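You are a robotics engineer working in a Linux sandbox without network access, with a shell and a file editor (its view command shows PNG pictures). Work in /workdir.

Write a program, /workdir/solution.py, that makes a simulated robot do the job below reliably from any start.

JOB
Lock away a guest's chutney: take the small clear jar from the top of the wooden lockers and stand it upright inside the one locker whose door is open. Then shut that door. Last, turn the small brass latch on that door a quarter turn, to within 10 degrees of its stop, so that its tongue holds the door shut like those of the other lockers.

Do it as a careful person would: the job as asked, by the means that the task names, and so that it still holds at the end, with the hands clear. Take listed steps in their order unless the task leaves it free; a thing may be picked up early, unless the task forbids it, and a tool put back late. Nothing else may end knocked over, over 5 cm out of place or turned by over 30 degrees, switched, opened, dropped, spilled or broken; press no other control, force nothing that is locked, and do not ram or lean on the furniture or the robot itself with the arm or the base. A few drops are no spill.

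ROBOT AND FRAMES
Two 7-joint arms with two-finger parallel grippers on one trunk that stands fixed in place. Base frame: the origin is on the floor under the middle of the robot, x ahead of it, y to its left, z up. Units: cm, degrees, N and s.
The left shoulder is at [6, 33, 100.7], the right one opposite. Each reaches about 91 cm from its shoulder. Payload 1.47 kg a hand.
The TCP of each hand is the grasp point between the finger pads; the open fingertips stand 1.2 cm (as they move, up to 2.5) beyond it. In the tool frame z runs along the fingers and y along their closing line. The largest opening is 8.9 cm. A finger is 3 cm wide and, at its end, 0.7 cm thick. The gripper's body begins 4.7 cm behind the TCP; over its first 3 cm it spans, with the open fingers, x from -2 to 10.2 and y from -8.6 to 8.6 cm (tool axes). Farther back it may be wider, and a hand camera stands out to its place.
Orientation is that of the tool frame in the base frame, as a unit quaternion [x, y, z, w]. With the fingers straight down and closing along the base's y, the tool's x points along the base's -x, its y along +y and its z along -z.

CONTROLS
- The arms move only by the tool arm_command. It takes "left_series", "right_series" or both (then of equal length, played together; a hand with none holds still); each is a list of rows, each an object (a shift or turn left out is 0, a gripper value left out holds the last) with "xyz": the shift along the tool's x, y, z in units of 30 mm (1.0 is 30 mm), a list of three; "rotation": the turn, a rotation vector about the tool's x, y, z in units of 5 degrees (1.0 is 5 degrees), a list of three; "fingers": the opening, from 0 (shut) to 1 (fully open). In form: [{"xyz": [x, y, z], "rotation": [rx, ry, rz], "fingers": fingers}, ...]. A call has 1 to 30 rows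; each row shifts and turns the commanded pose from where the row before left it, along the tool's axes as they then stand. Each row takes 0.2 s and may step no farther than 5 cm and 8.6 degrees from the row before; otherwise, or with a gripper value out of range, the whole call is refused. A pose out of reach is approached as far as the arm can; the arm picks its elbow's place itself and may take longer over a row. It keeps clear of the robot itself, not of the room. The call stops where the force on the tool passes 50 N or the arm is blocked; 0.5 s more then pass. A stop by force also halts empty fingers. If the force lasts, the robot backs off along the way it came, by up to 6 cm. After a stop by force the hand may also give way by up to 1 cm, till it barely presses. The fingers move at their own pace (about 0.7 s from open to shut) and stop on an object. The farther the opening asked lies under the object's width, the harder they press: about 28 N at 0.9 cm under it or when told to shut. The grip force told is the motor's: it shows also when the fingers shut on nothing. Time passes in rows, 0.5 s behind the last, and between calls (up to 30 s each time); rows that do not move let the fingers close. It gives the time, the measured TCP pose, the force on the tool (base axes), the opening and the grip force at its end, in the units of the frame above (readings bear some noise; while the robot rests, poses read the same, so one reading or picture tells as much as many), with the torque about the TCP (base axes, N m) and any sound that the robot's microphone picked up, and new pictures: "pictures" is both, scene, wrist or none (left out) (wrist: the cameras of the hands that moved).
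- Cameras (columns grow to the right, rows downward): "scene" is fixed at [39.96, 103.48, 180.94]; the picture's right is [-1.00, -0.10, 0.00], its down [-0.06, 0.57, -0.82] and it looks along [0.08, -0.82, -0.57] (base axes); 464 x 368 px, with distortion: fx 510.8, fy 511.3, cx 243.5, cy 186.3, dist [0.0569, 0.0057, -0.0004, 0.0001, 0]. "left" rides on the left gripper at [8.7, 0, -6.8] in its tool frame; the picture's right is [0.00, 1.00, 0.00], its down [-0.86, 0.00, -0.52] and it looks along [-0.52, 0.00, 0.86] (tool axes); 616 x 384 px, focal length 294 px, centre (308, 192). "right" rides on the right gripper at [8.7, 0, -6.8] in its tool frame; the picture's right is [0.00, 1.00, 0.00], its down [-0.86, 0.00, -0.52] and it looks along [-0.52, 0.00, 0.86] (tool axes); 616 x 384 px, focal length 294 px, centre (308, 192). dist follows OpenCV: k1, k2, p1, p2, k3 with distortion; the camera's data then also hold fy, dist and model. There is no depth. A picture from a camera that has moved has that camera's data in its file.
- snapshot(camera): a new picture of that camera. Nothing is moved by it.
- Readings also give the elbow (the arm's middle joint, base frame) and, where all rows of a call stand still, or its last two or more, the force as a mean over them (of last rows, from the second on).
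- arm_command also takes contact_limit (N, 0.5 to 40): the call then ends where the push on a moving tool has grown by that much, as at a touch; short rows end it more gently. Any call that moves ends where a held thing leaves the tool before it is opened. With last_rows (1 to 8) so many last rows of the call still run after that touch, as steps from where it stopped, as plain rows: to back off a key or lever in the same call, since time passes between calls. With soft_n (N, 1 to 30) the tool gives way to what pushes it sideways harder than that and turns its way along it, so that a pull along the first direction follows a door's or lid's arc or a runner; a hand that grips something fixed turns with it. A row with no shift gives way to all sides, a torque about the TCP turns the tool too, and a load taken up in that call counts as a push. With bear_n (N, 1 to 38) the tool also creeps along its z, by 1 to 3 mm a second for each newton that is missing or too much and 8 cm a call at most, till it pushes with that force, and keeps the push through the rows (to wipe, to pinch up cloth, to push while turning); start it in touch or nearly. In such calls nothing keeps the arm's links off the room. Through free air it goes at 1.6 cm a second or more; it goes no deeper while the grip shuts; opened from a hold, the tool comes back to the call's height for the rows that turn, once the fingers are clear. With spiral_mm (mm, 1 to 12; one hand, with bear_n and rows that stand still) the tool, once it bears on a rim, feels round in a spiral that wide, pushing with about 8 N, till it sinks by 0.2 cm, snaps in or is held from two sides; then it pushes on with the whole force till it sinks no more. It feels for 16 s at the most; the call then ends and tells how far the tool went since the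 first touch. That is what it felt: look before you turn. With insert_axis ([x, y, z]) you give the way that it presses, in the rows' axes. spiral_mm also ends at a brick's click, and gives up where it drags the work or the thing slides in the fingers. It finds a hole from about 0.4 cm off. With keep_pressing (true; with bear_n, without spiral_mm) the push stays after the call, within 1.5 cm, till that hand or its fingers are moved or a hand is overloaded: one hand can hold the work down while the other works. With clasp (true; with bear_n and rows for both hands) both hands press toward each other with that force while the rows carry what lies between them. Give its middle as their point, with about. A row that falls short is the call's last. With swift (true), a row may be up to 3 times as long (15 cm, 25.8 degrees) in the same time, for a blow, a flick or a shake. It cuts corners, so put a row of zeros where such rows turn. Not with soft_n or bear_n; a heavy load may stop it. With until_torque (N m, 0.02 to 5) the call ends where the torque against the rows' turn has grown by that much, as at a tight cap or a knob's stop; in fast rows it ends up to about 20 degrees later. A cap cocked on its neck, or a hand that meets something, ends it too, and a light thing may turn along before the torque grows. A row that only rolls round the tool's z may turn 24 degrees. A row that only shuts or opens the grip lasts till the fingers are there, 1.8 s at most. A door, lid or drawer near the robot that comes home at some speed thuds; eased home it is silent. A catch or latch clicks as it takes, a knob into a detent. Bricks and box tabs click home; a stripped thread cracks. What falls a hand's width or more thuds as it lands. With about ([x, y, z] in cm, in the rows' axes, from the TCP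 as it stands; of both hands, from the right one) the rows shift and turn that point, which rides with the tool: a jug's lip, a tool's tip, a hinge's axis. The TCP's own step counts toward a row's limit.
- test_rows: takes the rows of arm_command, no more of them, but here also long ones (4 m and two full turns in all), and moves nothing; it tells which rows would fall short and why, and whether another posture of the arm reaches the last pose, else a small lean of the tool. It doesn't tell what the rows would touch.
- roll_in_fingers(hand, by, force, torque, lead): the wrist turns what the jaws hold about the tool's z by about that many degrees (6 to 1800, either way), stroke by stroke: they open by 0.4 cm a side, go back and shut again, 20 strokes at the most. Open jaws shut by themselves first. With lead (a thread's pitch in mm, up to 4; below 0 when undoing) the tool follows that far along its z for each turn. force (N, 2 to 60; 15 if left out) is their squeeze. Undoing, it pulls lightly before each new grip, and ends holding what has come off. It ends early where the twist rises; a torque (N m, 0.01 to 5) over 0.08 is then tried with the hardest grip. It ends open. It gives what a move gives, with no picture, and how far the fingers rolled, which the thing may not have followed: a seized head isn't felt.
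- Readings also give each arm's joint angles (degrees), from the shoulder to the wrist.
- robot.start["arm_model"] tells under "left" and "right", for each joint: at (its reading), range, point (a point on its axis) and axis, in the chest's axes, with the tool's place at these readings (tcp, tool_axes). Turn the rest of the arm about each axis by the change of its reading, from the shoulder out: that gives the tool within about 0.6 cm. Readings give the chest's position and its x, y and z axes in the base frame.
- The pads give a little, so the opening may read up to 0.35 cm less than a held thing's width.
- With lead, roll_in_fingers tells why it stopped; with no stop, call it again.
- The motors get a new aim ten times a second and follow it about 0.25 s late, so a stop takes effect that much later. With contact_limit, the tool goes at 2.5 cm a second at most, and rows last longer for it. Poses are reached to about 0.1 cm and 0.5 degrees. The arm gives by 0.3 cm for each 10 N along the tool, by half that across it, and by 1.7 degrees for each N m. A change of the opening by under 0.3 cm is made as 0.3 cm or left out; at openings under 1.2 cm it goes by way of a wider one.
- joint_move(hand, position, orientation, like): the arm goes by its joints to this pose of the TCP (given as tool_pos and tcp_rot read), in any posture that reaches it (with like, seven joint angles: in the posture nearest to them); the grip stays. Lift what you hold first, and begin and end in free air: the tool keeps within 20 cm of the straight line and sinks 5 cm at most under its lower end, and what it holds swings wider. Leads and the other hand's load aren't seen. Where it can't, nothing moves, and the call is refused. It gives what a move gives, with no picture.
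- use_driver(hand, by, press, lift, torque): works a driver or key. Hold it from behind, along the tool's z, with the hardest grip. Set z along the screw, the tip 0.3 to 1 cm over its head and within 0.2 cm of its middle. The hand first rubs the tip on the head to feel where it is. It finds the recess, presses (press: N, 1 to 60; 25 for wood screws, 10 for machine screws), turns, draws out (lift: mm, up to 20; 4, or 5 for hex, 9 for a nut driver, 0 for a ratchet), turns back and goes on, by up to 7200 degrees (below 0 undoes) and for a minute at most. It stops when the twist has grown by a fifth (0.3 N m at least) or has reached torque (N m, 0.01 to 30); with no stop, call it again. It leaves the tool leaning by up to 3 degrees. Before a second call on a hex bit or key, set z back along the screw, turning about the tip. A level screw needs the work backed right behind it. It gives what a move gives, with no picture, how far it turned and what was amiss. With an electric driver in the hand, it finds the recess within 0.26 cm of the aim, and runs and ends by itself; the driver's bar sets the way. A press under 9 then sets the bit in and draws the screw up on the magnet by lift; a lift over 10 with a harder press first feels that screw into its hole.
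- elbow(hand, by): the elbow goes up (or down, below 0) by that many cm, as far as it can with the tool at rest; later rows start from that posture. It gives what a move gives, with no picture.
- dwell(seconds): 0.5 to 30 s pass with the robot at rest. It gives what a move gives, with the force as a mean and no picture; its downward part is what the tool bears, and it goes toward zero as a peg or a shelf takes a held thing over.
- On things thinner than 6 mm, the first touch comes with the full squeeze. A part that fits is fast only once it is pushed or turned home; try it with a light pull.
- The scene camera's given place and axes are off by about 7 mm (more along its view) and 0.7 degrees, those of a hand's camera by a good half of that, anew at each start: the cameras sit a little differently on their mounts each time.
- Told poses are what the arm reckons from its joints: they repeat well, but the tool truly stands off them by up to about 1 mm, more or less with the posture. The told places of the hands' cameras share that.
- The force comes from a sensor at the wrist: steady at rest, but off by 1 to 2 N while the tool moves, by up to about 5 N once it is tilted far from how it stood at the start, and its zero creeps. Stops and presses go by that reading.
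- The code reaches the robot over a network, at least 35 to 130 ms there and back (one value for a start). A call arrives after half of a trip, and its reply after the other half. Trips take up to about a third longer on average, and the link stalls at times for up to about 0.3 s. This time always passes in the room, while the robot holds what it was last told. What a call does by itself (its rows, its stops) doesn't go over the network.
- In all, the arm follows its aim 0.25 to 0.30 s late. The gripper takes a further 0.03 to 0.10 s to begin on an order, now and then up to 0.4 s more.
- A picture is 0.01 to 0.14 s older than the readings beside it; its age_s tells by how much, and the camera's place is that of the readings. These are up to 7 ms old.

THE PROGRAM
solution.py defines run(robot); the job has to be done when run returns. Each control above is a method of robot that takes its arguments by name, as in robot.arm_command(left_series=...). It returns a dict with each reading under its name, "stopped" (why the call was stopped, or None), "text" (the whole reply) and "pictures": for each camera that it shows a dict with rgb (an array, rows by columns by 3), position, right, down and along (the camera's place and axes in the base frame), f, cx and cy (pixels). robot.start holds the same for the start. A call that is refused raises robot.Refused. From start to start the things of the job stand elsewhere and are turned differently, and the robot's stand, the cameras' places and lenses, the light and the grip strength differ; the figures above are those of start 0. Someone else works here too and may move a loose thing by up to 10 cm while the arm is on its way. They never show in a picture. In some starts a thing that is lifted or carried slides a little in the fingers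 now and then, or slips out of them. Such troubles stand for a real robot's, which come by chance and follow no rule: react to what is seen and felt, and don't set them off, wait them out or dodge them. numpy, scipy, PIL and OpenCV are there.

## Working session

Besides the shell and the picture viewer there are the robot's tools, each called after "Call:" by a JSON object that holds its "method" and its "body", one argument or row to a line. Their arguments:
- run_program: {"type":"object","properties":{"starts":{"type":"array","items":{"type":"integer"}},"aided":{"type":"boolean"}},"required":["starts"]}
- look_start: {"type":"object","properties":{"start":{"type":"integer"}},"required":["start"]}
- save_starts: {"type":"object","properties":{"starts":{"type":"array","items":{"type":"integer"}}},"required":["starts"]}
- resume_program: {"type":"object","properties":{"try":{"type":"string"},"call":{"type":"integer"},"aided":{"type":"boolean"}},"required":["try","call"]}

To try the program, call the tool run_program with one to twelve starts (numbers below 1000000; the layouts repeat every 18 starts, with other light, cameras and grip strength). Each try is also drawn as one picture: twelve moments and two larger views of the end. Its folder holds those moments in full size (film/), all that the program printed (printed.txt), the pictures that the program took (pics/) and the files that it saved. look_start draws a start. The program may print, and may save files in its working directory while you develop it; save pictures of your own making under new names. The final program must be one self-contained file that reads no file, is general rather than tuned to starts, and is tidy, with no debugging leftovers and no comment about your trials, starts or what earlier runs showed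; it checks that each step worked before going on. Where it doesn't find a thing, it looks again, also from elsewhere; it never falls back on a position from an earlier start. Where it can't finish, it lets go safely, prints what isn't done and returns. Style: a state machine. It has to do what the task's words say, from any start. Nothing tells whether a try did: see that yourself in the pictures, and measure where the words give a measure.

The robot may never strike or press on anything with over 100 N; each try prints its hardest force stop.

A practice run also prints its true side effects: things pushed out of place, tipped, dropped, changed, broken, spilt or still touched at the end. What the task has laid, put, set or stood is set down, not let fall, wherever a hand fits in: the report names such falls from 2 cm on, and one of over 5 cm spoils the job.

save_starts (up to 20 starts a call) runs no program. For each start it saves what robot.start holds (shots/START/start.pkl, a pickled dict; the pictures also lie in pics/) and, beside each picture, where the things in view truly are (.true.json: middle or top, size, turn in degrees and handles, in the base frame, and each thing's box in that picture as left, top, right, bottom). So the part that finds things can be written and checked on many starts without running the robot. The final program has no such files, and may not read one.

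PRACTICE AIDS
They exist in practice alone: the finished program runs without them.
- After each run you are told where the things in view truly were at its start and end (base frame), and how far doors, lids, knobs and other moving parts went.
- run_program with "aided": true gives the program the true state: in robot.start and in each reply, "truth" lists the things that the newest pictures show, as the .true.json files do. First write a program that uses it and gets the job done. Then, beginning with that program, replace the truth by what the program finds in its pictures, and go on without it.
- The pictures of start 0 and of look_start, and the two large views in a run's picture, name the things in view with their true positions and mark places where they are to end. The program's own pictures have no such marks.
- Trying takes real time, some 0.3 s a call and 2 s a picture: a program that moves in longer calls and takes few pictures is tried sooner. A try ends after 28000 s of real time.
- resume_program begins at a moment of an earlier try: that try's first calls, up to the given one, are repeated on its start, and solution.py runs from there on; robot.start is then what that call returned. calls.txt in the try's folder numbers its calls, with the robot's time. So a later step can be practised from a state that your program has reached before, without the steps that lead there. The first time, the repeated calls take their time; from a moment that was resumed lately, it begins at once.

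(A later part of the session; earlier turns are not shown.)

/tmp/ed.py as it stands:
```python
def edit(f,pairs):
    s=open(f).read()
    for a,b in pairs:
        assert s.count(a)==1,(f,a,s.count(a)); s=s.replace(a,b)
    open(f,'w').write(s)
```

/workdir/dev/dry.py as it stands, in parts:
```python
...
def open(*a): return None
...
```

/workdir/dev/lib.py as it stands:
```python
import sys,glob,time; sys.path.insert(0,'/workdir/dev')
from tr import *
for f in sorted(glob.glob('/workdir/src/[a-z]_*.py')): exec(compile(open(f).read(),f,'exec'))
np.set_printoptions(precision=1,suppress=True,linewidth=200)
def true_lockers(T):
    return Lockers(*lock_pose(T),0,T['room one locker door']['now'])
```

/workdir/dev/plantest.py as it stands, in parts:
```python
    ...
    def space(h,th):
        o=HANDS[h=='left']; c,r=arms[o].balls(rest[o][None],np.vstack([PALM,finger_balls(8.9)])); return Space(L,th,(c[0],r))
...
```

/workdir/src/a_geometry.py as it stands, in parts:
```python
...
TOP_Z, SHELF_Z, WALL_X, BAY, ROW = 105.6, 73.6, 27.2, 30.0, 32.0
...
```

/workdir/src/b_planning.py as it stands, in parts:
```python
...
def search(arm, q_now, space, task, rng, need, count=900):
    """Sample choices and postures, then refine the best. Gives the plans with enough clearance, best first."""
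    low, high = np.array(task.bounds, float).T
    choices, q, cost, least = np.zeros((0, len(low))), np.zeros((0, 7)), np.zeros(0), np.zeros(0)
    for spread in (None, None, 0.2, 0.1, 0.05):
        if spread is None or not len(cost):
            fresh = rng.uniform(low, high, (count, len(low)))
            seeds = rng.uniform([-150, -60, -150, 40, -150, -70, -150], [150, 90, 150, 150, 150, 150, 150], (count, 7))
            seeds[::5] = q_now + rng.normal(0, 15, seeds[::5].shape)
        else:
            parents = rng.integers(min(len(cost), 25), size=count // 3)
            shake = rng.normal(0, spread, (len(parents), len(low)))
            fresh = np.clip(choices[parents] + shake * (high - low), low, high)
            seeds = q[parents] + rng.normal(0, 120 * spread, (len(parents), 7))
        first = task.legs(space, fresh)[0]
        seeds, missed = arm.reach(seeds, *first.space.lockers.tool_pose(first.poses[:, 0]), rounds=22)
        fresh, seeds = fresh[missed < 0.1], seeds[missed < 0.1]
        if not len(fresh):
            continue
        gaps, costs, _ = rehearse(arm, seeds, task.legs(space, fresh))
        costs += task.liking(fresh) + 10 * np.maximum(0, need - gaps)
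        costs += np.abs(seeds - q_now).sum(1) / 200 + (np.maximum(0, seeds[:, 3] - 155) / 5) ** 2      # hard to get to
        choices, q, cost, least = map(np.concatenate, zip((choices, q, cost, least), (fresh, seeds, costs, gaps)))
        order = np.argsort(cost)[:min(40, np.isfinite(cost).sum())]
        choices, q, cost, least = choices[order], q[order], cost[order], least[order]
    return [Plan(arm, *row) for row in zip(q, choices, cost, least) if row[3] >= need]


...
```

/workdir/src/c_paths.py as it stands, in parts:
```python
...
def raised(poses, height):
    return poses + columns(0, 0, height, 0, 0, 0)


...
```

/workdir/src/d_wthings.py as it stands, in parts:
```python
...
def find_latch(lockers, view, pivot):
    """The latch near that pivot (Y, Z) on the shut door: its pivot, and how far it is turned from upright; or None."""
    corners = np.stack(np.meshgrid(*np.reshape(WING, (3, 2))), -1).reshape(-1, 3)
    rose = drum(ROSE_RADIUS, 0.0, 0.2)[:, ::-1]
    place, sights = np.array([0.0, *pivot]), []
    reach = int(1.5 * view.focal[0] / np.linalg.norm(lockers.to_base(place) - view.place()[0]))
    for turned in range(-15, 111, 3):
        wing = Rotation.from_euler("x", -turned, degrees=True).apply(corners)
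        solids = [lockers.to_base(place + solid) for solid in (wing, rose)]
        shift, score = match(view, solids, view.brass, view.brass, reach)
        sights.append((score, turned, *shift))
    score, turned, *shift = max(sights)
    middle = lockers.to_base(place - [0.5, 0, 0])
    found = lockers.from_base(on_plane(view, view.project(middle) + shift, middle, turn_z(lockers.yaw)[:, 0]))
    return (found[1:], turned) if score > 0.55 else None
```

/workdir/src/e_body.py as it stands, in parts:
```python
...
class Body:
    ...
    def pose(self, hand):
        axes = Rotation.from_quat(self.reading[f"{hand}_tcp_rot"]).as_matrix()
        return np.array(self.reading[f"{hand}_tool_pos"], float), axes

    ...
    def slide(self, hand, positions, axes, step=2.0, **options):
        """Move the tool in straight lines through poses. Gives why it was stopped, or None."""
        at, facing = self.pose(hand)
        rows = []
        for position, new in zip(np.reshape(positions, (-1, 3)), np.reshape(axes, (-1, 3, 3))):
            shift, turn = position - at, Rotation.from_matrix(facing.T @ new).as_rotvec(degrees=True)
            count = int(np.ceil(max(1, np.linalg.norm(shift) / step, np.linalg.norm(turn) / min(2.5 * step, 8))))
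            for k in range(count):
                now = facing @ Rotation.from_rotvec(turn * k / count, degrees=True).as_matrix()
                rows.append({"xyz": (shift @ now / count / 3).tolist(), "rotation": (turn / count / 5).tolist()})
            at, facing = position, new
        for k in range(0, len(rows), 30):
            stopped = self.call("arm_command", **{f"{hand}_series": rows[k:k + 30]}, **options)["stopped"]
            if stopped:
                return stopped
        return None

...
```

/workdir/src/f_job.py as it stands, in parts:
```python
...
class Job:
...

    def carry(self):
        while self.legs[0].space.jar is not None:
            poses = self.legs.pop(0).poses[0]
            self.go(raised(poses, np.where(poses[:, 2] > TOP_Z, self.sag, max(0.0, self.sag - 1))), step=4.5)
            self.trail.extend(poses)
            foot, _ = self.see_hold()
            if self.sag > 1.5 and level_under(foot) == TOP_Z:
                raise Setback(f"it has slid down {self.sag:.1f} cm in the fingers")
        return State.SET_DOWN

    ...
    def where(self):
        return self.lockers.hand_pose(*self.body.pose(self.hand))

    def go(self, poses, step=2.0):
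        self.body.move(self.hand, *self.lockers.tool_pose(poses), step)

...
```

```bash
cd /workdir && cat /tmp/ed.py; cat dev/slips.py; cat runs/019_start87/dbg.txt; cat runs/019_start87/calls.txt | sed -n 1,60p | cut -c1-200
```

```text
def edit(f,pairs):
    s=open(f).read()
    for a,b in pairs:
        assert s.count(a)==1,(f,a,s.count(a)); s=s.replace(a,b)
    open(f,'w').write(s)
exec(open('/workdir/dev/lib.py').read())
import pickle
np.set_printoptions(precision=1,suppress=True)
for run in sorted(glob.glob(sys.argv[1])):
    try: log=pickle.load(open(run+'/log.pkl','rb'))
    except Exception: continue
    if 'truth' not in log[0][2]: continue
    T=true_lockers({t['name']:t for t in log[0][2]['truth']}); last=log[0][2]; held=None; lines=[]
    for i,(n,k,r) in enumerate(log):
        if 'left_opening' not in r or n!='arm_command':
            if 'left_opening' in r: last=r
            continue
        h='left' if 'left_series' in k else 'right'; J=[t for t in r.get('truth',[]) if t['name']=='chutney jar']
        f=[x['fingers'] for x in k[h+'_series'] if 'fingers' in x]
        p=T.from_base(r[h+'_tool_pos']); j=T.from_base(J[0]['centre']) if J else None
        if f and f[0]>0: held=None
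        elif f and r[h+'_opening']>4 and held is None: held=(r['time'],p[2]-j[2]); 
        elif held and j is not None:
            d=p[2]-j[2]-held[1]
            if abs(d)>0.35 or r[h+'_opening']<4 or r[h+'_grasp_force']<20:
                lines.append(f"  {i} t+{last['time']-held[0]:.1f}..{r['time']-held[0]:.1f} rows {len(k[h+'_series'])} {T.from_base(last[h+'_tool_pos'])}->{p} slid {d:.1f} jar {j-[0,0,4.9]} tilt {J[0]['tilt']} op {r[h+'_opening']} gf {r[h+'_grasp_force']} {(r['stopped'] or '')[11:60]} {r.get('heard','')}")
                held=(held[0],p[2]-j[2]) if r[h+'_opening']>4 else None
        last=r
    if lines: print(run[5:]); print('\n'.join(lines))
== survey call 1 t 0.0
Lockers at (51.9, 58.1), turned 0.2; door 1 is open by 85.
== seek call 1 t 0.0
Jar upright at [ 17.4 -36.6] on the lockers.
== fetch call 1 t 0.0
   plan left [-45.75  48.    13.32  11.97   1.57   5.32   0.38   0.7 ] [ 48.24  -0.88 -54.11  88.87  34.02  66.7  -58.33] 19.9 1.5
   route right 6.0 2 [4.7  6.89 6.89]
   route left 6.0 3 [ 8.19  3.06 -0.78]
Setback in trying to take the jar: it is 7.0 cm from where it was.
== seek call 19 t 21.4
Jar upright at [ 13.8 -30.5] on the lockers.
== fetch call 21 t 21.4
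   plan left [34.13 41.01  8.07 12.6  -1.29  0.    1.    0.89] [-59.81 -35.77  62.36 103.35   0.05  55.18  43.24] 16.3 1.3
   route left 6.0 2 [ 3.38  3.73 -2.54]
== carry call 39 t 40.2
   hold [ 13.34 -30.89 114.74] [-0.04  0.03 -0.05] 0.97 6.16
   hold [ 11.   -32.39 114.84] [-0.04 -0.01 -0.09] 1.0 6.16
   SOUND heard thud
   STOPPED 43 arm_command stopped in row 6 (left hand): the held thing left the tool; the commanded pose is now the measured one 44.5
Setback in trying to carry the jar: the left hand ended 0.1 cm short (stopped in row 6 (left hand): the held thing left the tool; the commanded pose is now the measured one).
== seek call 47 t 47.3
   plan left [ 2.46 50.   45.17] [ -9.84 -60.6    0.77 138.9   12.88  31.4  -12.64] 0.4 12.0
   route left 6.0 2 [ 3.15 13.03 13.03]
   plan left [-32.14  47.4   44.72] [ 32.43 -60.77 -37.12 128.06  11.02  41.91 -44.5 ] 0.8 13.6
   route left 6.0 2 [13.96  9.64  9.64]
   plan left [32.71 47.99 46.05] [-16.85 -50.09  32.37 122.99 -32.5   51.24  59.62] 1.6 4.8
   route left 6.0 2 [9.61 6.85 6.85]
   plan left [-6.45 40.51 42.  ] [ -2.51 -61.89  46.31 135.88 -16.32  25.89  57.  ] 1.3 5.0
   route left 6.0 2 [6.74 6.98 6.98]
   plan left [23.69 62.59 51.65] [ -5.54 -57.13   9.96 156.01 -31.2   30.58  47.71] 2.0 5.5
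   route left 6.0 3 [6.85 3.29 1.51]
   plan left [-0.81 64.87 47.18] [ 26.94 -65.37 -43.17 154.95 -54.56  29.62  19.17] 1.8 6.0
   route left 6.0 3 [3.02 3.08 1.98]
The jar is seen upright neither on the lockers nor in the open one.
== clear call 82 t 78.1
   route left 6.0 3 [2.08 9.26 9.26]
Not done: the jar is not in the locker; the door is not shut; the latch is not turned.
1 5.5 s joint_move
2 6.5 s joint_move
3 7.7 s joint_move
4 9.4 s joint_move
5 10.6 s joint_move
6 11.9 s joint_move
7 12.9 s joint_move
8 14.1 s arm_command
9 14.2 s snapshot
10 14.2 s snapshot
11 15.6 s arm_command
12 15.6 s snapshot
13 16.9 s arm_command
14 17.0 s snapshot
15 18.5 s arm_command
16 18.6 s snapshot
17 18.7 s snapshot
18 21.4 s arm_command
19 21.4 s snapshot
20 21.5 s snapshot
21 25.8 s joint_move
22 27.0 s joint_move
23 28.2 s joint_move
24 29.5 s joint_move
25 31.3 s arm_command
26 31.4 s snapshot
27 31.4 s snapshot
28 32.7 s arm_command
29 32.7 s snapshot
30 33.9 s arm_command
31 33.9 s snapshot
32 35.1 s arm_command
33 35.1 s snapshot
34 36.4 s arm_command
35 36.5 s snapshot
36 37.9 s arm_command
37 37.9 s snapshot
38 40.2 s arm_command
39 41.0 s arm_command
40 41.1 s snapshot
41 42.4 s arm_command
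42 42.5 s snapshot
43 44.5 s arm_command
44 44.6 s snapshot
45 44.7 s snapshot
46 47.3 s arm_command
47 47.4 s snapshot
48 47.4 s snapshot
49 49.3 s joint_move
50 50.2 s joint_move
51 52.2 s arm_command
52 52.2 s snapshot
53 52.3 s snapshot
54 54.4 s joint_move
55 55.5 s joint_move
56 55.6 s snapshot
57 55.7 s snapshot
58 57.8 s joint_move
59 59.1 s joint_move
60 60.4 s joint_move
```

```bash
cd /workdir && python3 - <<'E'
exec(open('/tmp/ed.py').read())
edit('src/d_wthings.py',[("if score > 0.55 else None","if score > 0.4 else None")])
edit('src/b_planning.py',[("(np.maximum(0, seeds[:, 3] - 155) / 5) ** 2","(np.maximum(0, seeds[:, 3] - 150) / 4) ** 2")])
edit('src/e_body.py',[('''        """Move the tool in straight lines through poses. Gives why it was stopped, or None."""
        at, facing = self.pose(hand)
        rows = []
        for position, new in zip(np.reshape(positions, (-1, 3)), np.reshape(axes, (-1, 3, 3))):
            shift, turn = position - at, Rotation.from_matrix(facing.T @ new).as_rotvec(degrees=True)
            count = int(np.ceil(max(1, np.linalg.norm(shift) / step, np.linalg.norm(turn) / min(2.5 * step, 8))))
''','''        """Move the tool in straight lines through poses, by so many cm a row. Gives why it was stopped, or None."""
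        at, facing = self.pose(hand)
        positions, rows = np.reshape(positions, (-1, 3)), []
        for position, new, pace in zip(positions, np.reshape(axes, (-1, 3, 3)), np.broadcast_to(step, len(positions))):
            shift, turn = position - at, Rotation.from_matrix(facing.T @ new).as_rotvec(degrees=True)
            count = int(np.ceil(max(1, np.linalg.norm(shift) / pace, np.linalg.norm(turn) / min(2.5 * pace, 8))))
''')])
edit('src/f_job.py',[('''    def carry(self):
        while self.legs[0].space.jar is not None:
            poses = self.legs.pop(0).poses[0]
            self.go(raised(poses, np.where(poses[:, 2] > TOP_Z, self.sag, max(0.0, self.sag - 1))), step=4.5)
''','''    def carry(self):
        """Gently over the furniture, since a stop takes effect late; more briskly through the open."""
        while self.legs[0].space.jar is not None:
            poses = self.legs.pop(0).poses[0]
            step = np.where(np.r_[self.where()[0], poses[:-1, 0]] > 1, 1.5, 4.5)
            self.go(raised(poses, np.where(poses[:, 2] > TOP_Z, self.sag, max(0.0, self.sag - 1))), step)
''')])
E
dev/build.sh dev/logged.py; cat dev/simjob.py | head -60
(OMP_NUM_THREADS=1 timeout 560 python3 dev/simjob.py 15 33 51 8 0 1 2 3 4 5 > /tmp/s1.txt 2>&1 &  OMP_NUM_THREADS=1 timeout 560 python3 dev/simjob.py 6 7 9 10 11 12 13 14 16 17 > /tmp/s2.txt 2>&1; wait); cat /tmp/s1.txt /tmp/s2.txt | cut -c1-220
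```

```text
1572 lines
"""Offline: a kinematic stand-in robot, to exercise planning/travel only."""
exec(open('/workdir/dev/plantest.py').read().split("if __name__")[0])
import copy
VERB=False
def DBG(*a):
    if VERB: print(*a)
class Fake:
    class Refused(Exception): pass
    def __init__(s,st):
        s.start=st; s.r={k:v for k,v in st.items() if k!='pictures'}; s.arms={h:Arm(st,h) for h in HANDS}; s.track=[]; s.n=0
    def put(s,h,q,kind):
        p,R=(x[0] for x in s.arms[h].tool(q[None])); s.r=dict(s.r); s.r.update({h+'_joint angles':q.tolist(),h+'_tool_pos':p.tolist(),h+'_tcp_rot':Rotation.from_matrix(R).as_quat().tolist(),'stopped':None}); s.track.append((h,q,kind))
    def joint_move(s,hand,position,like,orientation): s.put(hand,np.array(like),'j'); s.n+=1; return s.r
    def arm_command(s,**k):
        h='left' if 'left_series' in k else 'right'; a=s.arms[h]; q=np.array(s.r[h+'_joint angles'])[None]; p,R=(x[0] for x in a.tool(q))
        for row in k[h+'_series']:
            p=p+R@np.array(row.get('xyz',[0,0,0]))*3; R=R@Rotation.from_rotvec(np.array(row.get('rotation',[0,0,0]))*5,degrees=True).as_matrix()
            q,_=a.reach(q,p[None],R[None],3); s.put(h,q[0],'s')
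            if 'fingers' in row: s.r[h+'_opening']=row['fingers']*8.9
        return s.r
def job(i,jar=None):
    st=start(i); T=truth(i); rb=Fake(st); j=Job(rb); j.lockers=L=true_lockers(T)
    j.jar=np.r_[L.from_base(T['chutney jar']['centre'])[:2] if jar is None else jar,TOP_Z]; j.tin=np.array([*TINS[i%18],TOP_Z]); return j,rb
def play(j,rb,log):
    """Plans and walks through the whole job."""
    for rnd in range(4):
        ways=[(stow_task, BY_WALL), (stow_task, BY_WALL_NARROWLY), (shift_task, BY_LID), (shift_task, BY_WALL_NARROWLY)]
        for (need,m),(task,g) in product(j.FETCH_MARGINS,ways):
            if j.take_up(task(g,j.jar,j.things()),g.opening,need,m): break
        else: log.append('NOPLAN'); return
        log.append(f"{task.__name__[:-5]}{g.opening}/{need}{j.hand[0]}")
        for leg in task(g,j.jar,j.things()).legs(j.space,j.choices)[1:]: j.go(leg.poses[0])
        if task is stow_task: j.jar=np.array([j.choices[0,3],-14.8+j.choices[0,4],SHELF_Z]); break
        j.jar=np.array([*j.choices[0,3:5],TOP_Z])
    else: log.append('LOOP'); return
    if ONLY_JAR: return
    if not any(j.take_up(shut_task(),0.,n) for n in (1.2,.5)): log.append('NOSHUT'); return
    for leg in shut_legs(j.space,j.choices)[1:]: j.go(leg.poses[0])
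    j.lockers=replace(j.lockers,swing=0.); t=latch_task(np.array([LATCH_Y,LATCH_Z]))
    if not any(j.take_up(t,3.,n) for n in (1.2,.5)): log.append('NOLATCH'); return
    for leg in t.legs(j.space,j.choices)[1:]: j.go(leg.poses[0])
    j.clear(); log.append('ok')
ONLY_JAR=False
if __name__=='__main__':
    for i in map(int,sys.argv[1:]):
        j,rb=job(i); log=[]; t=time.time(); R=[]
        def DBG(*a):
            if a[0]=='   route': R.append(f"{a[1][0]}{a[2]:.0f}:{a[3]}:{a[4][0]:.0f},{a[4][1]:.0f}")
        try: play(j,rb,log)
        except Setback as e: log.append(f'SETBACK {e}')
        print(i,*log,'jm',rb.n,'%.0fs'%(time.time()-t),*R,flush=True)
15 stow8.9/1.2l ok jm 39 10s r6:2:-1,7 l6:4:8,3 l6:3:2,2 l6:3:2,10 r6:3:7,3 r6:3:4,7
33 stow8.9/1.2l ok jm 41 11s r6:2:4,7 l6:3:8,3 l6:3:4,3 l6:2:2,9 r6:4:7,3 r6:5:3,7
51 stow8.9/1.2l ok jm 40 10s r6:2:4,7 l6:3:7,3 l6:3:4,3 l6:2:2,9 r6:4:7,2 r6:4:3,7
8 stow8.9/1.2l ok jm 55 13s r6:2:8,11 l6:2:7,3 l6:5:4,3 l6:3:2,10 r6:4:11,6 r6:3:7,11
0 stow8.9/1.2r ok jm 68 14s l6:2:6,9 r6:4:3,3 r6:6:3,11 l6:2:9,3 l6:3:3,9 r6:5:11,3 r6:5:3,12
1 stow8.9/1.2l ok jm 38 12s r6:2:12,10 l6:3:10,3 l6:4:5,3 l6:3:3,3 l6:4:3,11
2 stow8.9/1.2r ok jm 44 17s l6:2:8,11 r6:2:10,3 r6:6:3,10 l6:2:11,3 l6:5:3,3 l6:5:3,11
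3 stow8.9/1.2r ok jm 58 13s l6:2:6,9 r6:4:3,3 r6:5:3,7 l6:2:9,2 l6:3:3,9 r6:6:7,3 r6:4:3,4
4 stow8.9/1.2r ok jm 46 15s l6:2:12,10 r6:4:13,3 r6:4:3,12 l6:2:10,2 l6:3:3,3 l6:6:3,11
5 stow8.9/1.2r ok jm 69 16s l6:2:6,9 r6:5:3,3 r6:6:3,6 l6:2:9,3 l6:3:3,9 r6:6:6,3 r6:4:3,6
6 stow8.9/1.2l ok jm 44 12s r6:2:11,10 l6:4:10,3 l6:5:4,3 l6:4:3,3 l6:6:4,10
7 stow8.9/1.2r ok jm 54 12s l6:2:5,6 r6:6:3,3 r6:6:3,9 l6:2:6,3 l6:2:2,6 r6:4:10,3 r6:4:3,9
9 stow8.9/1.2l ok jm 48 12s r6:2:5,9 l6:3:11,3 l6:5:5,3 l6:3:2,11 r6:4:9,5 r6:4:5,11
10 stow8.9/1.2l ok jm 47 40s r6:2:8,11 l6:3:12,3 l6:4:6,3 l6:None:3,3 l6:None:3,3 l3:5:3,3 l6:None:3,12 l6:None:3,12 l3:7:3,12
11 stow8.9/1.2r ok jm 46 17s l6:2:6,9 r6:6:3,3 r6:6:3,6 l6:2:9,3 l6:3:3,4 l6:3:3,9
12 shift7.2/1.2r stow8.9/1.2r ok jm 43 23s l6:2:5,5 r6:3:3,3 r6:3:3,3 r6:5:4,2 r6:3:3,3 r6:4:3,4
13 stow8.9/1.2r ok jm 48 25s l6:2:9,10 r6:3:12,3 r6:None:3,10 r6:None:3,10 r3:4:3,10 l6:2:10,3 l6:6:3,3 l6:5:3,11
14 stow8.9/1.2r ok jm 45 11s l6:2:12,11 r6:3:9,3 r6:4:5,10 l6:2:11,3 l6:3:3,3 l6:5:3,11
16 stow8.9/1.2r ok jm 48 20s l6:2:10,11 r6:3:13,3 r6:4:3,12 l6:2:11,3 l6:5:3,3 l6:5:3,11
17 shift7.2/1.2l stow8.9/1.2l ok jm 41 22s r6:2:13,10 l6:3:12,3 l6:3:3,3 l6:4:6,3 l6:3:3,3 l6:3:3,11
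```

Call:
{"method": "run_program", "body": {
  "starts": [54,55,56,57,58,60],
  "aided": true
}}

```text
start 54: the program ran to its end; ended at 203 s after 133 calls; force stops 0; side effects: none; picture: runs/020_start54/film.png
truly, at the start (base frame, cm): chutney jar middle [69.3, -24.7, 110.5], turned -106.0 degrees; room one locker top [81.2, -13.3, 73.6], turned -45.0 degrees; room one locker door middle [69.4, 16.4, 88.8], turned to 85.0 degrees (shut 0.0, open 95.0); room one locker latch middle [60.7, 24.6, 92.3], turned to 90.0 degrees (shut 0.0, open 90.0); room four drawer middle [41.2, -56.5, 131.7], slid to 0.0 (shut 0.0, open 8.9); room six drawer middle [41.2, -56.5, 123.0], slid to 0.0 (shut 0.0, open 8.9); room two drawer middle [41.2, -56.5, 140.4], slid to 0.0 (shut 0.0, open 8.9); room eight drawer middle [41.2, -56.5, 114.3], slid to 0.0 (shut 0.0, open 8.9); room three drawer middle [55.4, -42.2, 131.7], slid to 0.0 (shut 0.0, open 8.9); room five drawer middle [55.4, -42.2, 123.0], slid to 0.0 (shut 0.0, open 8.9); room one drawer middle [55.4, -42.2, 140.4], slid to 0.0 (shut 0.0, open 8.9); room seven drawer middle [55.4, -42.2, 114.3], slid to 0.0 (shut 0.0, open 8.9); room three locker latch middle [20.2, -54.2, 92.6], turned to 0.0 degrees (shut 0.0, open 90.0); room three locker door middle [29.3, -46.0, 88.8], turned to 0.0 degrees (shut 0.0, open 95.0)
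truly, at the end (base frame, cm): chutney jar middle [80.4, -12.7, 78.5], turned -103.0 degrees; room one locker top [81.2, -13.3, 73.6], turned -45.0 degrees; room one locker door middle [71.7, -3.5, 88.8], turned to 0.0 degrees (shut 0.0, open 95.0); room one locker latch middle [62.6, -11.7, 92.6], turned to 0.0 degrees (shut 0.0, open 90.0); room two drawer middle [41.2, -56.5, 140.4], slid to 0.0 (shut 0.0, open 8.9); room four drawer middle [41.2, -56.5, 131.7], slid to 0.0 (shut 0.0, open 8.9); room six drawer middle [41.2, -56.5, 123.0], slid to 0.0 (shut 0.0, open 8.9); room four key middle [43.2, -58.5, 130.8], turned -135.0 degrees; room eight drawer middle [41.2, -56.5, 114.3], slid to 0.0 (shut 0.0, open 8.9)
truly, parts that move: room one locker door turns from 0 (shut) to 95 (open) degrees: 85 at the start, -0 to 85 on the way, 0 at the end; room one locker latch turns from 0 (shut) to 90 (open) degrees: 90 at the start, 0 to 90 on the way, 0 at the end; room four drawer slides from 0 (shut) to 89 (open) mm: 0 at the start, 0 to 0 on the way, 0 at the end; room six drawer slides from 0 (shut) to 89 (open) mm: 0 at the start, 0 to 0 on the way, 0 at the end; room two drawer slides from 0 (shut) to 89 (open) mm: 0 at the start, 0 to 0 on the way, 0 at the end; room eight drawer slides from 0 (shut) to 89 (open) mm: 0 at the start, 0 to 0 on the way, 0 at the end; room three drawer slides from 0 (shut) to 89 (open) mm: 0 at the start, 0 to 0 on the way, 0 at the end; room five drawer slides from 0 (shut) to 89 (open) mm: 0 at the start, 0 to 0 on the way, 0 at the end
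Done: the jar is locked away.

start 55: the program ran to its end; ended at 186 s after 136 calls; force stops 0; side effects: none; picture: runs/020_start55/film.png
truly, at the start (base frame, cm): chutney jar middle [79.8, -6.7, 110.5], turned 20.0 degrees; room one locker top [71.8, 3.0, 73.6], turned 0.0 degrees; room one locker door middle [42.5, 15.7, 88.8], turned to 85.0 degrees (shut 0.0, open 95.0); room one locker latch middle [30.5, 15.3, 92.3], turned to 90.0 degrees (shut 0.0, open 90.0); jackfruit tin middle [68.4, 9.0, 111.1], turned 0.0 degrees
truly, at the end (base frame, cm): room one locker door middle [58.2, 3.2, 88.8], turned to 0.0 degrees (shut 0.0, open 95.0); room one locker latch middle [57.6, -9.1, 92.6], turned to 0.0 degrees (shut 0.0, open 90.0)
truly, parts that move: room one locker door turns from 0 (shut) to 95 (open) degrees: 85 at the start, -0 to 85 on the way, 0 at the end; room one locker latch turns from 0 (shut) to 90 (open) degrees: 90 at the start, -0 to 90 on the way, 0 at the end; room three drawer slides from 0 (shut) to 89 (open) mm: 0 at the start, 0 to 0 on the way, 0 at the end; room one drawer slides from 0 (shut) to 89 (open) mm: 0 at the start, 0 to 0 on the way, 0 at the end; room five drawer slides from 0 (shut) to 89 (open) mm: 0 at the start, 0 to 0 on the way, 0 at the end; room four drawer slides from 0 (shut) to 89 (open) mm: 0 at the start, 0 to 0 on the way, 0 at the end; room seven drawer slides from 0 (shut) to 89 (open) mm: 0 at the start, 0 to 0 on the way, 0 at the end; room two locker door turns from 0 (shut) to 95 (open) degrees: 0 at the start, 0 to 0 on the way, 0 at the end
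Setback in trying to carry the jar: it has slid down 3.9 cm in the fingers.
Done: the jar is locked away.

start 56: the program ran to its end; ended at 178 s after 115 calls; force stops 0; side effects: none; picture: runs/020_start56/film.png
truly, at the start (base frame, cm): chutney jar middle [66.7, -6.8, 110.5], turned 105.0 degrees; room one locker top [71.8, 3.0, 73.6], turned 0.0 degrees; room one locker door middle [42.5, 15.7, 88.8], turned to 85.0 degrees (shut 0.0, open 95.0); room one locker latch middle [30.5, 15.3, 92.3], turned to 90.0 degrees (shut 0.0, open 90.0); jackfruit tin middle [71.8, 15.0, 111.1], turned 0.0 degrees; room two locker door middle [58.2, -26.8, 88.8], turned to 0.0 degrees (shut 0.0, open 95.0); room five drawer middle [74.1, -35.7, 123.0], slid to 0.0 (shut 0.0, open 8.9); room three drawer middle [74.1, -35.7, 131.7], slid to 0.0 (shut 0.0, open 8.9); room seven drawer middle [74.1, -35.7, 114.3], slid to 0.0 (shut 0.0, open 8.9)
truly, at the end (base frame, cm): room one locker door middle [58.2, 3.2, 88.8], turned to 0.0 degrees (shut 0.0, open 95.0); room one locker latch middle [57.6, -9.1, 92.6], turned to 0.0 degrees (shut 0.0, open 90.0)
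truly, parts that move: room one locker door turns from 0 (shut) to 95 (open) degrees: 85 at the start, -0 to 85 on the way, 0 at the end; room one locker latch turns from 0 (shut) to 90 (open) degrees: 90 at the start, -0 to 90 on the way, 0 at the end; room two locker door turns from 0 (shut) to 95 (open) degrees: 0 at the start, 0 to 0 on the way, 0 at the end; room five drawer slides from 0 (shut) to 89 (open) mm: 0 at the start, 0 to 0 on the way, 0 at the end; room three drawer slides from 0 (shut) to 89 (open) mm: 0 at the start, 0 to 0 on the way, 0 at the end; room seven drawer slides from 0 (shut) to 89 (open) mm: 0 at the start, 0 to 0 on the way, 0 at the end; room one drawer slides from 0 (shut) to 89 (open) mm: 0 at the start, 0 to 0 on the way, 0 at the end; room two locker latch turns from 0 (shut) to 90 (open) degrees: 0 at the start, 0 to 0 on the way, 0 at the end
Done: the jar is locked away.

start 57: the program ran to its end; ended at 198 s after 127 calls; force stops 0; side effects: none; picture: runs/020_start57/film.png
truly, at the start (base frame, cm): chutney jar middle [62.5, -30.7, 110.5], turned 1.0 degrees; room one locker top [77.6, -16.8, 73.6], turned -45.0 degrees; room one locker door middle [65.9, 12.9, 88.8], turned to 85.0 degrees (shut 0.0, open 95.0); room one locker latch middle [57.2, 21.1, 92.3], turned to 90.0 degrees (shut 0.0, open 90.0); room four drawer middle [37.6, -60.1, 131.7], slid to 0.0 (shut 0.0, open 8.9); room six drawer middle [37.6, -60.1, 123.0], slid to 0.0 (shut 0.0, open 8.9); room two drawer middle [37.6, -60.1, 140.4], slid to 0.0 (shut 0.0, open 8.9); room eight drawer middle [37.6, -60.1, 114.3], slid to 0.0 (shut 0.0, open 8.9); room eight key middle [39.6, -62.1, 113.4], turned -135.0 degrees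; room three drawer middle [51.9, -45.8, 131.7], slid to 0.0 (shut 0.0, open 8.9); room five drawer middle [51.9, -45.8, 123.0], slid to 0.0 (shut 0.0, open 8.9); room one drawer middle [51.9, -45.8, 140.4], slid to 0.0 (shut 0.0, open 8.9); room three locker latch middle [16.6, -57.7, 92.6], turned to 0.0 degrees (shut 0.0, open 90.0); room seven drawer middle [51.9, -45.8, 114.3], slid to 0.0 (shut 0.0, open 8.9); room seven key middle [53.9, -47.8, 113.4], turned -135.0 degrees; room three locker door middle [25.7, -49.5, 88.8], turned to 0.0 degrees (shut 0.0, open 95.0)
truly, at the end (base frame, cm): room one locker door middle [68.1, -7.1, 88.8], turned to 0.0 degrees (shut 0.0, open 95.0); room one locker latch middle [59.0, -15.3, 92.6], turned to -0.0 degrees (shut 0.0, open 90.0); room two drawer middle [37.6, -60.1, 140.4], slid to 0.0 (shut 0.0, open 8.9); room four drawer middle [37.6, -60.1, 131.7], slid to 0.0 (shut 0.0, open 8.9); room six drawer middle [37.6, -60.1, 123.0], slid to 0.0 (shut 0.0, open 8.9); room eight drawer middle [37.6, -60.1, 114.3], slid to 0.0 (shut 0.0, open 8.9); room one drawer middle [51.9, -45.8, 140.4], slid to 0.0 (shut 0.0, open 8.9); room three drawer middle [51.9, -45.8, 131.7], slid to 0.0 (shut 0.0, open 8.9)
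truly, parts that move: room one locker door turns from 0 (shut) to 95 (open) degrees: 85 at the start, -0 to 85 on the way, 0 at the end; room one locker latch turns from 0 (shut) to 90 (open) degrees: 90 at the start, -0 to 90 on the way, -0 at the end; room four drawer slides from 0 (shut) to 89 (open) mm: 0 at the start, 0 to 0 on the way, 0 at the end; room six drawer slides from 0 (shut) to 89 (open) mm: 0 at the start, 0 to 0 on the way, 0 at the end; room two drawer slides from 0 (shut) to 89 (open) mm: 0 at the start, 0 to 0 on the way, 0 at the end; room eight drawer slides from 0 (shut) to 89 (open) mm: 0 at the start, 0 to 0 on the way, 0 at the end; room three drawer slides from 0 (shut) to 89 (open) mm: 0 at the start, 0 to 0 on the way, 0 at the end; room five drawer slides from 0 (shut) to 89 (open) mm: 0 at the start, 0 to 0 on the way, 0 at the end
Setback in trying to take the jar: it is 8.2 cm from where it was.
Done: the jar is locked away.

start 58: the program ran to its end; ended at 181 s after 113 calls; force stops 0; side effects: none; picture: runs/020_start58/film.png
truly, at the start (base frame, cm): chutney jar middle [66.1, -12.6, 110.5], turned 160.0 degrees; room one locker top [71.8, 3.0, 73.6], turned 0.0 degrees; room one locker door middle [42.5, 15.7, 88.8], turned to 85.0 degrees (shut 0.0, open 95.0); room one locker latch middle [30.5, 15.3, 92.3], turned to 90.0 degrees (shut 0.0, open 90.0)
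truly, at the end (base frame, cm): room one locker door middle [58.2, 3.2, 88.8], turned to 0.0 degrees (shut 0.0, open 95.0); room one locker latch middle [57.6, -9.1, 92.6], turned to -0.0 degrees (shut 0.0, open 90.0)
truly, parts that move: room one locker door turns from 0 (shut) to 95 (open) degrees: 85 at the start, -0 to 85 on the way, 0 at the end; room one locker latch turns from 0 (shut) to 90 (open) degrees: 90 at the start, -0 to 90 on the way, -0 at the end; room five drawer slides from 0 (shut) to 89 (open) mm: 0 at the start, 0 to 0 on the way, 0 at the end; room three drawer slides from 0 (shut) to 89 (open) mm: 0 at the start, 0 to 0 on the way, 0 at the end; room seven drawer slides from 0 (shut) to 89 (open) mm: 0 at the start, 0 to 0 on the way, 0 at the end; room one drawer slides from 0 (shut) to 89 (open) mm: 0 at the start, 0 to 0 on the way, 0 at the end; room two locker door turns from 0 (shut) to 95 (open) degrees: 0 at the start, 0 to 0 on the way, 0 at the end; room two locker latch turns from 0 (shut) to 90 (open) degrees: 0 at the start, 0 to 0 on the way, 0 at the end
Done: the jar is locked away.

start 60: the program ran to its end; ended at 174 s after 118 calls; force stops 0; side effects: none; picture: runs/020_start60/film.png
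truly, at the start (base frame, cm): chutney jar middle [76.0, -9.1, 110.5], turned -12.0 degrees; room one locker top [66.8, -2.0, 73.6], turned 0.0 degrees; room one locker door middle [37.5, 10.7, 88.8], turned to 85.0 degrees (shut 0.0, open 95.0); room one locker latch middle [25.5, 10.3, 92.3], turned to 90.0 degrees (shut 0.0, open 90.0); jackfruit tin middle [62.9, 4.0, 111.1], turned 0.0 degrees
truly, at the end (base frame, cm): room one locker door middle [53.2, -1.8, 88.8], turned to 0.0 degrees (shut 0.0, open 95.0); room one locker latch middle [52.6, -14.1, 92.6], turned to 0.0 degrees (shut 0.0, open 90.0); room one drawer middle [69.1, -40.7, 140.4], slid to 0.0 (shut 0.0, open 8.9); room two drawer middle [69.1, -60.9, 140.4], slid to 0.0 (shut 0.0, open 8.9); room three drawer middle [69.1, -40.7, 131.7], slid to 0.0 (shut 0.0, open 8.9)
truly, parts that move: room one locker door turns from 0 (shut) to 95 (open) degrees: 85 at the start, -0 to 85 on the way, 0 at the end; room one locker latch turns from 0 (shut) to 90 (open) degrees: 90 at the start, -0 to 90 on the way, 0 at the end; room three drawer slides from 0 (shut) to 89 (open) mm: 0 at the start, 0 to 0 on the way, 0 at the end; room one drawer slides from 0 (shut) to 89 (open) mm: 0 at the start, 0 to 0 on the way, 0 at the end; room five drawer slides from 0 (shut) to 89 (open) mm: 0 at the start, 0 to 0 on the way, 0 at the end; room seven drawer slides from 0 (shut) to 89 (open) mm: 0 at the start, 0 to 0 on the way, 0 at the end; room four drawer slides from 0 (shut) to 89 (open) mm: 0 at the start, 0 to 0 on the way, 0 at the end; room six drawer slides from 0 (shut) to 89 (open) mm: 0 at the start, 0 to 0 on the way, 0 at the end
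Done: the jar is locked away.
```

Call:
{"method": "run_program", "body": {
  "starts": [61,63,64,65,66,71],
  "aided": true
}}

```text
start 61: the program ran to its end; ended at 200 s after 145 calls; force stops 0; side effects: none; picture: runs/021_start61/film.png
truly, at the start (base frame, cm): chutney jar middle [66.7, -38.7, 110.5], turned -49.0 degrees; room one locker top [77.6, -23.9, 73.6], turned -45.0 degrees; room one locker door middle [65.9, 5.8, 88.8], turned to 85.0 degrees (shut 0.0, open 95.0); room one locker latch middle [57.2, 14.0, 92.3], turned to 90.0 degrees (shut 0.0, open 90.0); room six drawer middle [37.6, -67.1, 123.0], slid to 0.0 (shut 0.0, open 8.9); room four drawer middle [37.6, -67.1, 131.7], slid to 0.0 (shut 0.0, open 8.9); room eight drawer middle [37.6, -67.1, 114.3], slid to 0.0 (shut 0.0, open 8.9); room two drawer middle [37.6, -67.1, 140.4], slid to 0.0 (shut 0.0, open 8.9); room five drawer middle [51.9, -52.9, 123.0], slid to 0.0 (shut 0.0, open 8.9); room three drawer middle [51.9, -52.9, 131.7], slid to 0.0 (shut 0.0, open 8.9); room seven drawer middle [51.9, -52.9, 114.3], slid to 0.0 (shut 0.0, open 8.9); room one drawer middle [51.9, -52.9, 140.4], slid to 0.0 (shut 0.0, open 8.9); room three locker latch middle [16.6, -64.8, 92.6], turned to 0.0 degrees (shut 0.0, open 90.0); room three locker door middle [25.7, -56.6, 88.8], turned to 0.0 degrees (shut 0.0, open 95.0); room two locker latch middle [37.8, -43.6, 92.6], turned to 0.0 degrees (shut 0.0, open 90.0)
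truly, at the end (base frame, cm): room one locker door middle [68.1, -14.1, 88.8], turned to 0.0 degrees (shut 0.0, open 95.0); room one locker latch middle [59.0, -22.4, 92.6], turned to -0.0 degrees (shut 0.0, open 90.0); room two drawer middle [37.6, -67.1, 140.4], slid to 0.0 (shut 0.0, open 8.9); room four drawer middle [37.6, -67.1, 131.7], slid to 0.0 (shut 0.0, open 8.9); room six drawer middle [37.6, -67.1, 123.0], slid to 0.0 (shut 0.0, open 8.9); room one drawer middle [51.9, -52.9, 140.4], slid to 0.0 (shut 0.0, open 8.9); room three drawer middle [51.9, -52.9, 131.7], slid to 0.0 (shut 0.0, open 8.9); room eight drawer middle [37.6, -67.1, 114.3], slid to 0.0 (shut 0.0, open 8.9); room eight key middle [39.6, -69.1, 113.4], turned -135.0 degrees; room five drawer middle [51.9, -52.9, 123.0], slid to 0.0 (shut 0.0, open 8.9); room seven drawer middle [51.9, -52.9, 114.3], slid to 0.0 (shut 0.0, open 8.9)
truly, parts that move: room one locker door turns from 0 (shut) to 95 (open) degrees: 85 at the start, -0 to 85 on the way, 0 at the end; room one locker latch turns from 0 (shut) to 90 (open) degrees: 90 at the start, -0 to 90 on the way, -0 at the end; room six drawer slides from 0 (shut) to 89 (open) mm: 0 at the start, 0 to 0 on the way, 0 at the end; room four drawer slides from 0 (shut) to 89 (open) mm: 0 at the start, 0 to 0 on the way, 0 at the end; room eight drawer slides from 0 (shut) to 89 (open) mm: 0 at the start, 0 to 0 on the way, 0 at the end; room two drawer slides from 0 (shut) to 89 (open) mm: 0 at the start, 0 to 0 on the way, 0 at the end; room five drawer slides from 0 (shut) to 89 (open) mm: 0 at the start, 0 to 0 on the way, 0 at the end; room three drawer slides from 0 (shut) to 89 (open) mm: 0 at the start, 0 to 0 on the way, 0 at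 the end
Setback in trying to carry the jar: it has slid down 3.2 cm in the fingers.
Done: the jar is locked away.

start 63: the program ran to its end; ended at 195 s after 130 calls; force stops 0; side effects: none; picture: runs/021_start63/film.png
truly, at the start (base frame, cm): chutney jar middle [70.1, 21.3, 110.5], turned 159.0 degrees; room one locker top [71.8, 38.0, 73.6], turned 0.0 degrees; room one locker door middle [42.5, 50.7, 88.8], turned to 85.0 degrees (shut 0.0, open 95.0); room one locker latch middle [30.5, 50.3, 92.3], turned to 90.0 degrees (shut 0.0, open 90.0); room two locker latch middle [57.6, -4.1, 92.6], turned to 0.0 degrees (shut 0.0, open 90.0); room five drawer middle [74.1, -0.7, 123.0], slid to 0.0 (shut 0.0, open 8.9); room three drawer middle [74.1, -0.7, 131.7], slid to 0.0 (shut 0.0, open 8.9); room seven drawer middle [74.1, -0.7, 114.3], slid to 0.0 (shut 0.0, open 8.9); room two locker door middle [58.2, 8.2, 88.8], turned to 0.0 degrees (shut 0.0, open 95.0)
truly, at the end (base frame, cm): chutney jar middle [70.9, 37.4, 78.5], turned -161.0 degrees; room one locker door middle [58.2, 38.2, 88.8], turned to 0.0 degrees (shut 0.0, open 95.0); room one locker latch middle [57.6, 25.9, 92.6], turned to 0.0 degrees (shut 0.0, open 90.0); room two drawer middle [74.1, -20.9, 140.4], slid to 0.0 (shut 0.0, open 8.9); room four drawer middle [74.1, -20.9, 131.7], slid to 0.0 (shut 0.0, open 8.9)
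truly, parts that move: room one locker door turns from 0 (shut) to 95 (open) degrees: 85 at the start, -0 to 85 on the way, 0 at the end; room one locker latch turns from 0 (shut) to 90 (open) degrees: 90 at the start, -0 to 90 on the way, 0 at the end; room two locker latch turns from 0 (shut) to 90 (open) degrees: 0 at the start, 0 to 0 on the way, 0 at the end; room five drawer slides from 0 (shut) to 89 (open) mm: 0 at the start, 0 to 0 on the way, 0 at the end; room three drawer slides from 0 (shut) to 89 (open) mm: 0 at the start, 0 to 0 on the way, 0 at the end; room seven drawer slides from 0 (shut) to 89 (open) mm: 0 at the start, 0 to 0 on the way, 0 at the end; room two locker door turns from 0 (shut) to 95 (open) degrees: 0 at the start, 0 to 0 on the way, 0 at the end; room one drawer slides from 0 (shut) to 89 (open) mm: 0 at the start, 0 to 0 on the way, 0 at the end
Done: the jar is locked away.

start 64: the program ran to its end; ended at 228 s after 150 calls; force stops 0; side effects: none; picture: runs/021_start64/film.png
truly, at the start (base frame, cm): chutney jar middle [77.2, -4.8, 110.5], turned -176.0 degrees; room one locker top [71.8, 3.0, 73.6], turned 0.0 degrees; room one locker door middle [42.5, 15.7, 88.8], turned to 85.0 degrees (shut 0.0, open 95.0); room one locker latch middle [30.5, 15.3, 92.3], turned to 90.0 degrees (shut 0.0, open 90.0)
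truly, at the end (base frame, cm): room one locker door middle [58.2, 3.2, 88.8], turned to 0.0 degrees (shut 0.0, open 95.0); room one locker latch middle [57.6, -9.1, 92.6], turned to 0.0 degrees (shut 0.0, open 90.0)
truly, parts that move: room one locker door turns from 0 (shut) to 95 (open) degrees: 85 at the start, -0 to 85 on the way, 0 at the end; room one locker latch turns from 0 (shut) to 90 (open) degrees: 90 at the start, -0 to 90 on the way, 0 at the end; room three drawer slides from 0 (shut) to 89 (open) mm: 0 at the start, 0 to 0 on the way, 0 at the end; room five drawer slides from 0 (shut) to 89 (open) mm: 0 at the start, 0 to 0 on the way, 0 at the end; room one drawer slides from 0 (shut) to 89 (open) mm: 0 at the start, 0 to 0 on the way, 0 at the end; room seven drawer slides from 0 (shut) to 89 (open) mm: 0 at the start, 0 to 0 on the way, 0 at the end; room four drawer slides from 0 (shut) to 89 (open) mm: 0 at the start, 0 to 0 on the way, 0 at the end; room two drawer slides from 0 (shut) to 89 (open) mm: 0 at the start, 0 to 0 on the way, 0 at the end
Setback in trying to take the jar: it is 7.9 cm from where it was.
Done: the jar is locked away.

start 65: the program ran to its end; ended at 168 s after 110 calls; force stops 0; side effects: none; picture: runs/021_start65/film.png
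truly, at the start (base frame, cm): chutney jar middle [54.6, -29.6, 110.5], turned -4.0 degrees; room one locker top [74.1, -20.4, 73.6], turned -45.0 degrees; room one locker door middle [62.4, 9.3, 88.8], turned to 85.0 degrees (shut 0.0, open 95.0); room one locker latch middle [53.6, 17.5, 92.3], turned to 90.0 degrees (shut 0.0, open 90.0); room four drawer middle [34.1, -63.6, 131.7], slid to 0.0 (shut 0.0, open 8.9); room six drawer middle [34.1, -63.6, 123.0], slid to 0.0 (shut 0.0, open 8.9); room two drawer middle [34.1, -63.6, 140.4], slid to 0.0 (shut 0.0, open 8.9); room eight drawer middle [34.1, -63.6, 114.3], slid to 0.0 (shut 0.0, open 8.9); room three drawer middle [48.3, -49.3, 131.7], slid to 0.0 (shut 0.0, open 8.9); room five drawer middle [48.3, -49.3, 123.0], slid to 0.0 (shut 0.0, open 8.9); room one drawer middle [48.3, -49.3, 140.4], slid to 0.0 (shut 0.0, open 8.9); room seven drawer middle [48.3, -49.3, 114.3], slid to 0.0 (shut 0.0, open 8.9); room seven key middle [50.4, -51.3, 113.4], turned -135.0 degrees; room three locker latch middle [13.1, -61.3, 92.6], turned to 0.0 degrees (shut 0.0, open 90.0); room two locker latch middle [34.3, -40.1, 92.6], turned to 0.0 degrees (shut 0.0, open 90.0); room three locker door middle [22.2, -53.1, 88.8], turned to 0.0 degrees (shut 0.0, open 95.0)
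truly, at the end (base frame, cm): room one locker top [74.1, -20.4, 73.6], turned -45.0 degrees; room one locker door middle [64.6, -10.6, 88.8], turned to 0.0 degrees (shut 0.0, open 95.0); room one locker latch middle [55.5, -18.8, 92.6], turned to -0.0 degrees (shut 0.0, open 90.0); room four drawer middle [34.1, -63.6, 131.7], slid to 0.0 (shut 0.0, open 8.9); room two drawer middle [34.1, -63.6, 140.4], slid to 0.0 (shut 0.0, open 8.9); room six drawer middle [34.1, -63.6, 123.0], slid to 0.0 (shut 0.0, open 8.9); room three drawer middle [48.3, -49.3, 131.7], slid to 0.0 (shut 0.0, open 8.9); room one drawer middle [48.3, -49.3, 140.4], slid to 0.0 (shut 0.0, open 8.9); room five drawer middle [48.3, -49.3, 123.0], slid to 0.0 (shut 0.0, open 8.9); room eight drawer middle [34.1, -63.6, 114.3], slid to 0.0 (shut 0.0, open 8.9); room seven drawer middle [48.3, -49.3, 114.3], slid to 0.0 (shut 0.0, open 8.9); room two locker latch middle [34.3, -40.1, 92.6], turned to 0.0 degrees (shut 0.0, open 90.0)
truly, parts that move: room one locker door turns from 0 (shut) to 95 (open) degrees: 85 at the start, -0 to 85 on the way, 0 at the end; room one locker latch turns from 0 (shut) to 90 (open) degrees: 90 at the start, 0 to 90 on the way, -0 at the end; room four drawer slides from 0 (shut) to 89 (open) mm: 0 at the start, 0 to 0 on the way, 0 at the end; room six drawer slides from 0 (shut) to 89 (open) mm: 0 at the start, 0 to 0 on the way, 0 at the end; room two drawer slides from 0 (shut) to 89 (open) mm: 0 at the start, 0 to 0 on the way, 0 at the end; room eight drawer slides from 0 (shut) to 89 (open) mm: 0 at the start, 0 to 0 on the way, 0 at the end; room three drawer slides from 0 (shut) to 89 (open) mm: 0 at the start, 0 to 0 on the way, 0 at the end; room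 five drawer slides from 0 (shut) to 89 (open) mm: 0 at the start, 0 to 0 on the way, 0 at the end
Done: the jar is locked away.

start 66: the program ran to its end; ended at 218 s after 152 calls; force stops 0; side effects: none; picture: runs/021_start66/film.png
truly, at the start (base frame, cm): chutney jar middle [19.8, -78.6, 110.5], turned 72.0 degrees; room one locker top [38.0, -71.8, 73.6], turned -90.0 degrees; room one locker door middle [50.7, -42.5, 88.8], turned to 85.0 degrees (shut 0.0, open 95.0); room one locker latch middle [50.3, -30.5, 92.3], turned to 90.0 degrees (shut 0.0, open 90.0)
truly, at the end (base frame, cm): room one locker door middle [38.2, -58.2, 88.8], turned to 0.0 degrees (shut 0.0, open 95.0); room one locker latch middle [25.9, -57.6, 92.6], turned to 0.0 degrees (shut 0.0, open 90.0)
truly, parts that move: room one locker door turns from 0 (shut) to 95 (open) degrees: 85 at the start, -0 to 85 on the way, 0 at the end; room one locker latch turns from 0 (shut) to 90 (open) degrees: 90 at the start, 0 to 90 on the way, 0 at the end; room three drawer slides from 0 (shut) to 89 (open) mm: 0 at the start, 0 to 0 on the way, 0 at the end; room five drawer slides from 0 (shut) to 89 (open) mm: 0 at the start, 0 to 0 on the way, 0 at the end; room one drawer slides from 0 (shut) to 89 (open) mm: 0 at the start, 0 to 0 on the way, 0 at the end; room seven drawer slides from 0 (shut) to 89 (open) mm: 0 at the start, 0 to 0 on the way, 0 at the end; room four drawer slides from 0 (shut) to 89 (open) mm: 0 at the start, 0 to 0 on the way, 0 at the end; room six drawer slides from 0 (shut) to 89 (open) mm: 0 at the start, 0 to 0 on the way, 0 at the end
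Done: the jar is locked away.

start 71: the program ran to its end; ended at 207 s after 144 calls; force stops 0; side effects: none; picture: runs/021_start71/film.png
truly, at the start (base frame, cm): chutney jar middle [81.2, 10.8, 110.5], turned 124.0 degrees; room one locker top [71.8, 3.0, 73.6], turned 0.0 degrees; room one locker door middle [42.5, 15.7, 88.8], turned to 85.0 degrees (shut 0.0, open 95.0); room one locker latch middle [30.5, 15.3, 92.3], turned to 90.0 degrees (shut 0.0, open 90.0); jackfruit tin middle [71.8, 15.4, 111.1], turned 0.0 degrees
truly, at the end (base frame, cm): room one locker door middle [58.2, 3.2, 88.8], turned to 0.0 degrees (shut 0.0, open 95.0); room one locker latch middle [57.6, -9.1, 92.6], turned to 0.0 degrees (shut 0.0, open 90.0)
truly, parts that move: room one locker door turns from 0 (shut) to 95 (open) degrees: 85 at the start, -0 to 85 on the way, 0 at the end; room one locker latch turns from 0 (shut) to 90 (open) degrees: 90 at the start, -0 to 90 on the way, 0 at the end; room three drawer slides from 0 (shut) to 89 (open) mm: 0 at the start, 0 to 0 on the way, 0 at the end; room five drawer slides from 0 (shut) to 89 (open) mm: 0 at the start, 0 to 0 on the way, 0 at the end; room one drawer slides from 0 (shut) to 89 (open) mm: 0 at the start, 0 to 0 on the way, 0 at the end; room seven drawer slides from 0 (shut) to 89 (open) mm: 0 at the start, 0 to 0 on the way, 0 at the end; room four drawer slides from 0 (shut) to 89 (open) mm: 0 at the start, 0 to 0 on the way, 0 at the end; room six drawer slides from 0 (shut) to 89 (open) mm: 0 at the start, 0 to 0 on the way, 0 at the end
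Done: the jar is locked away.
```

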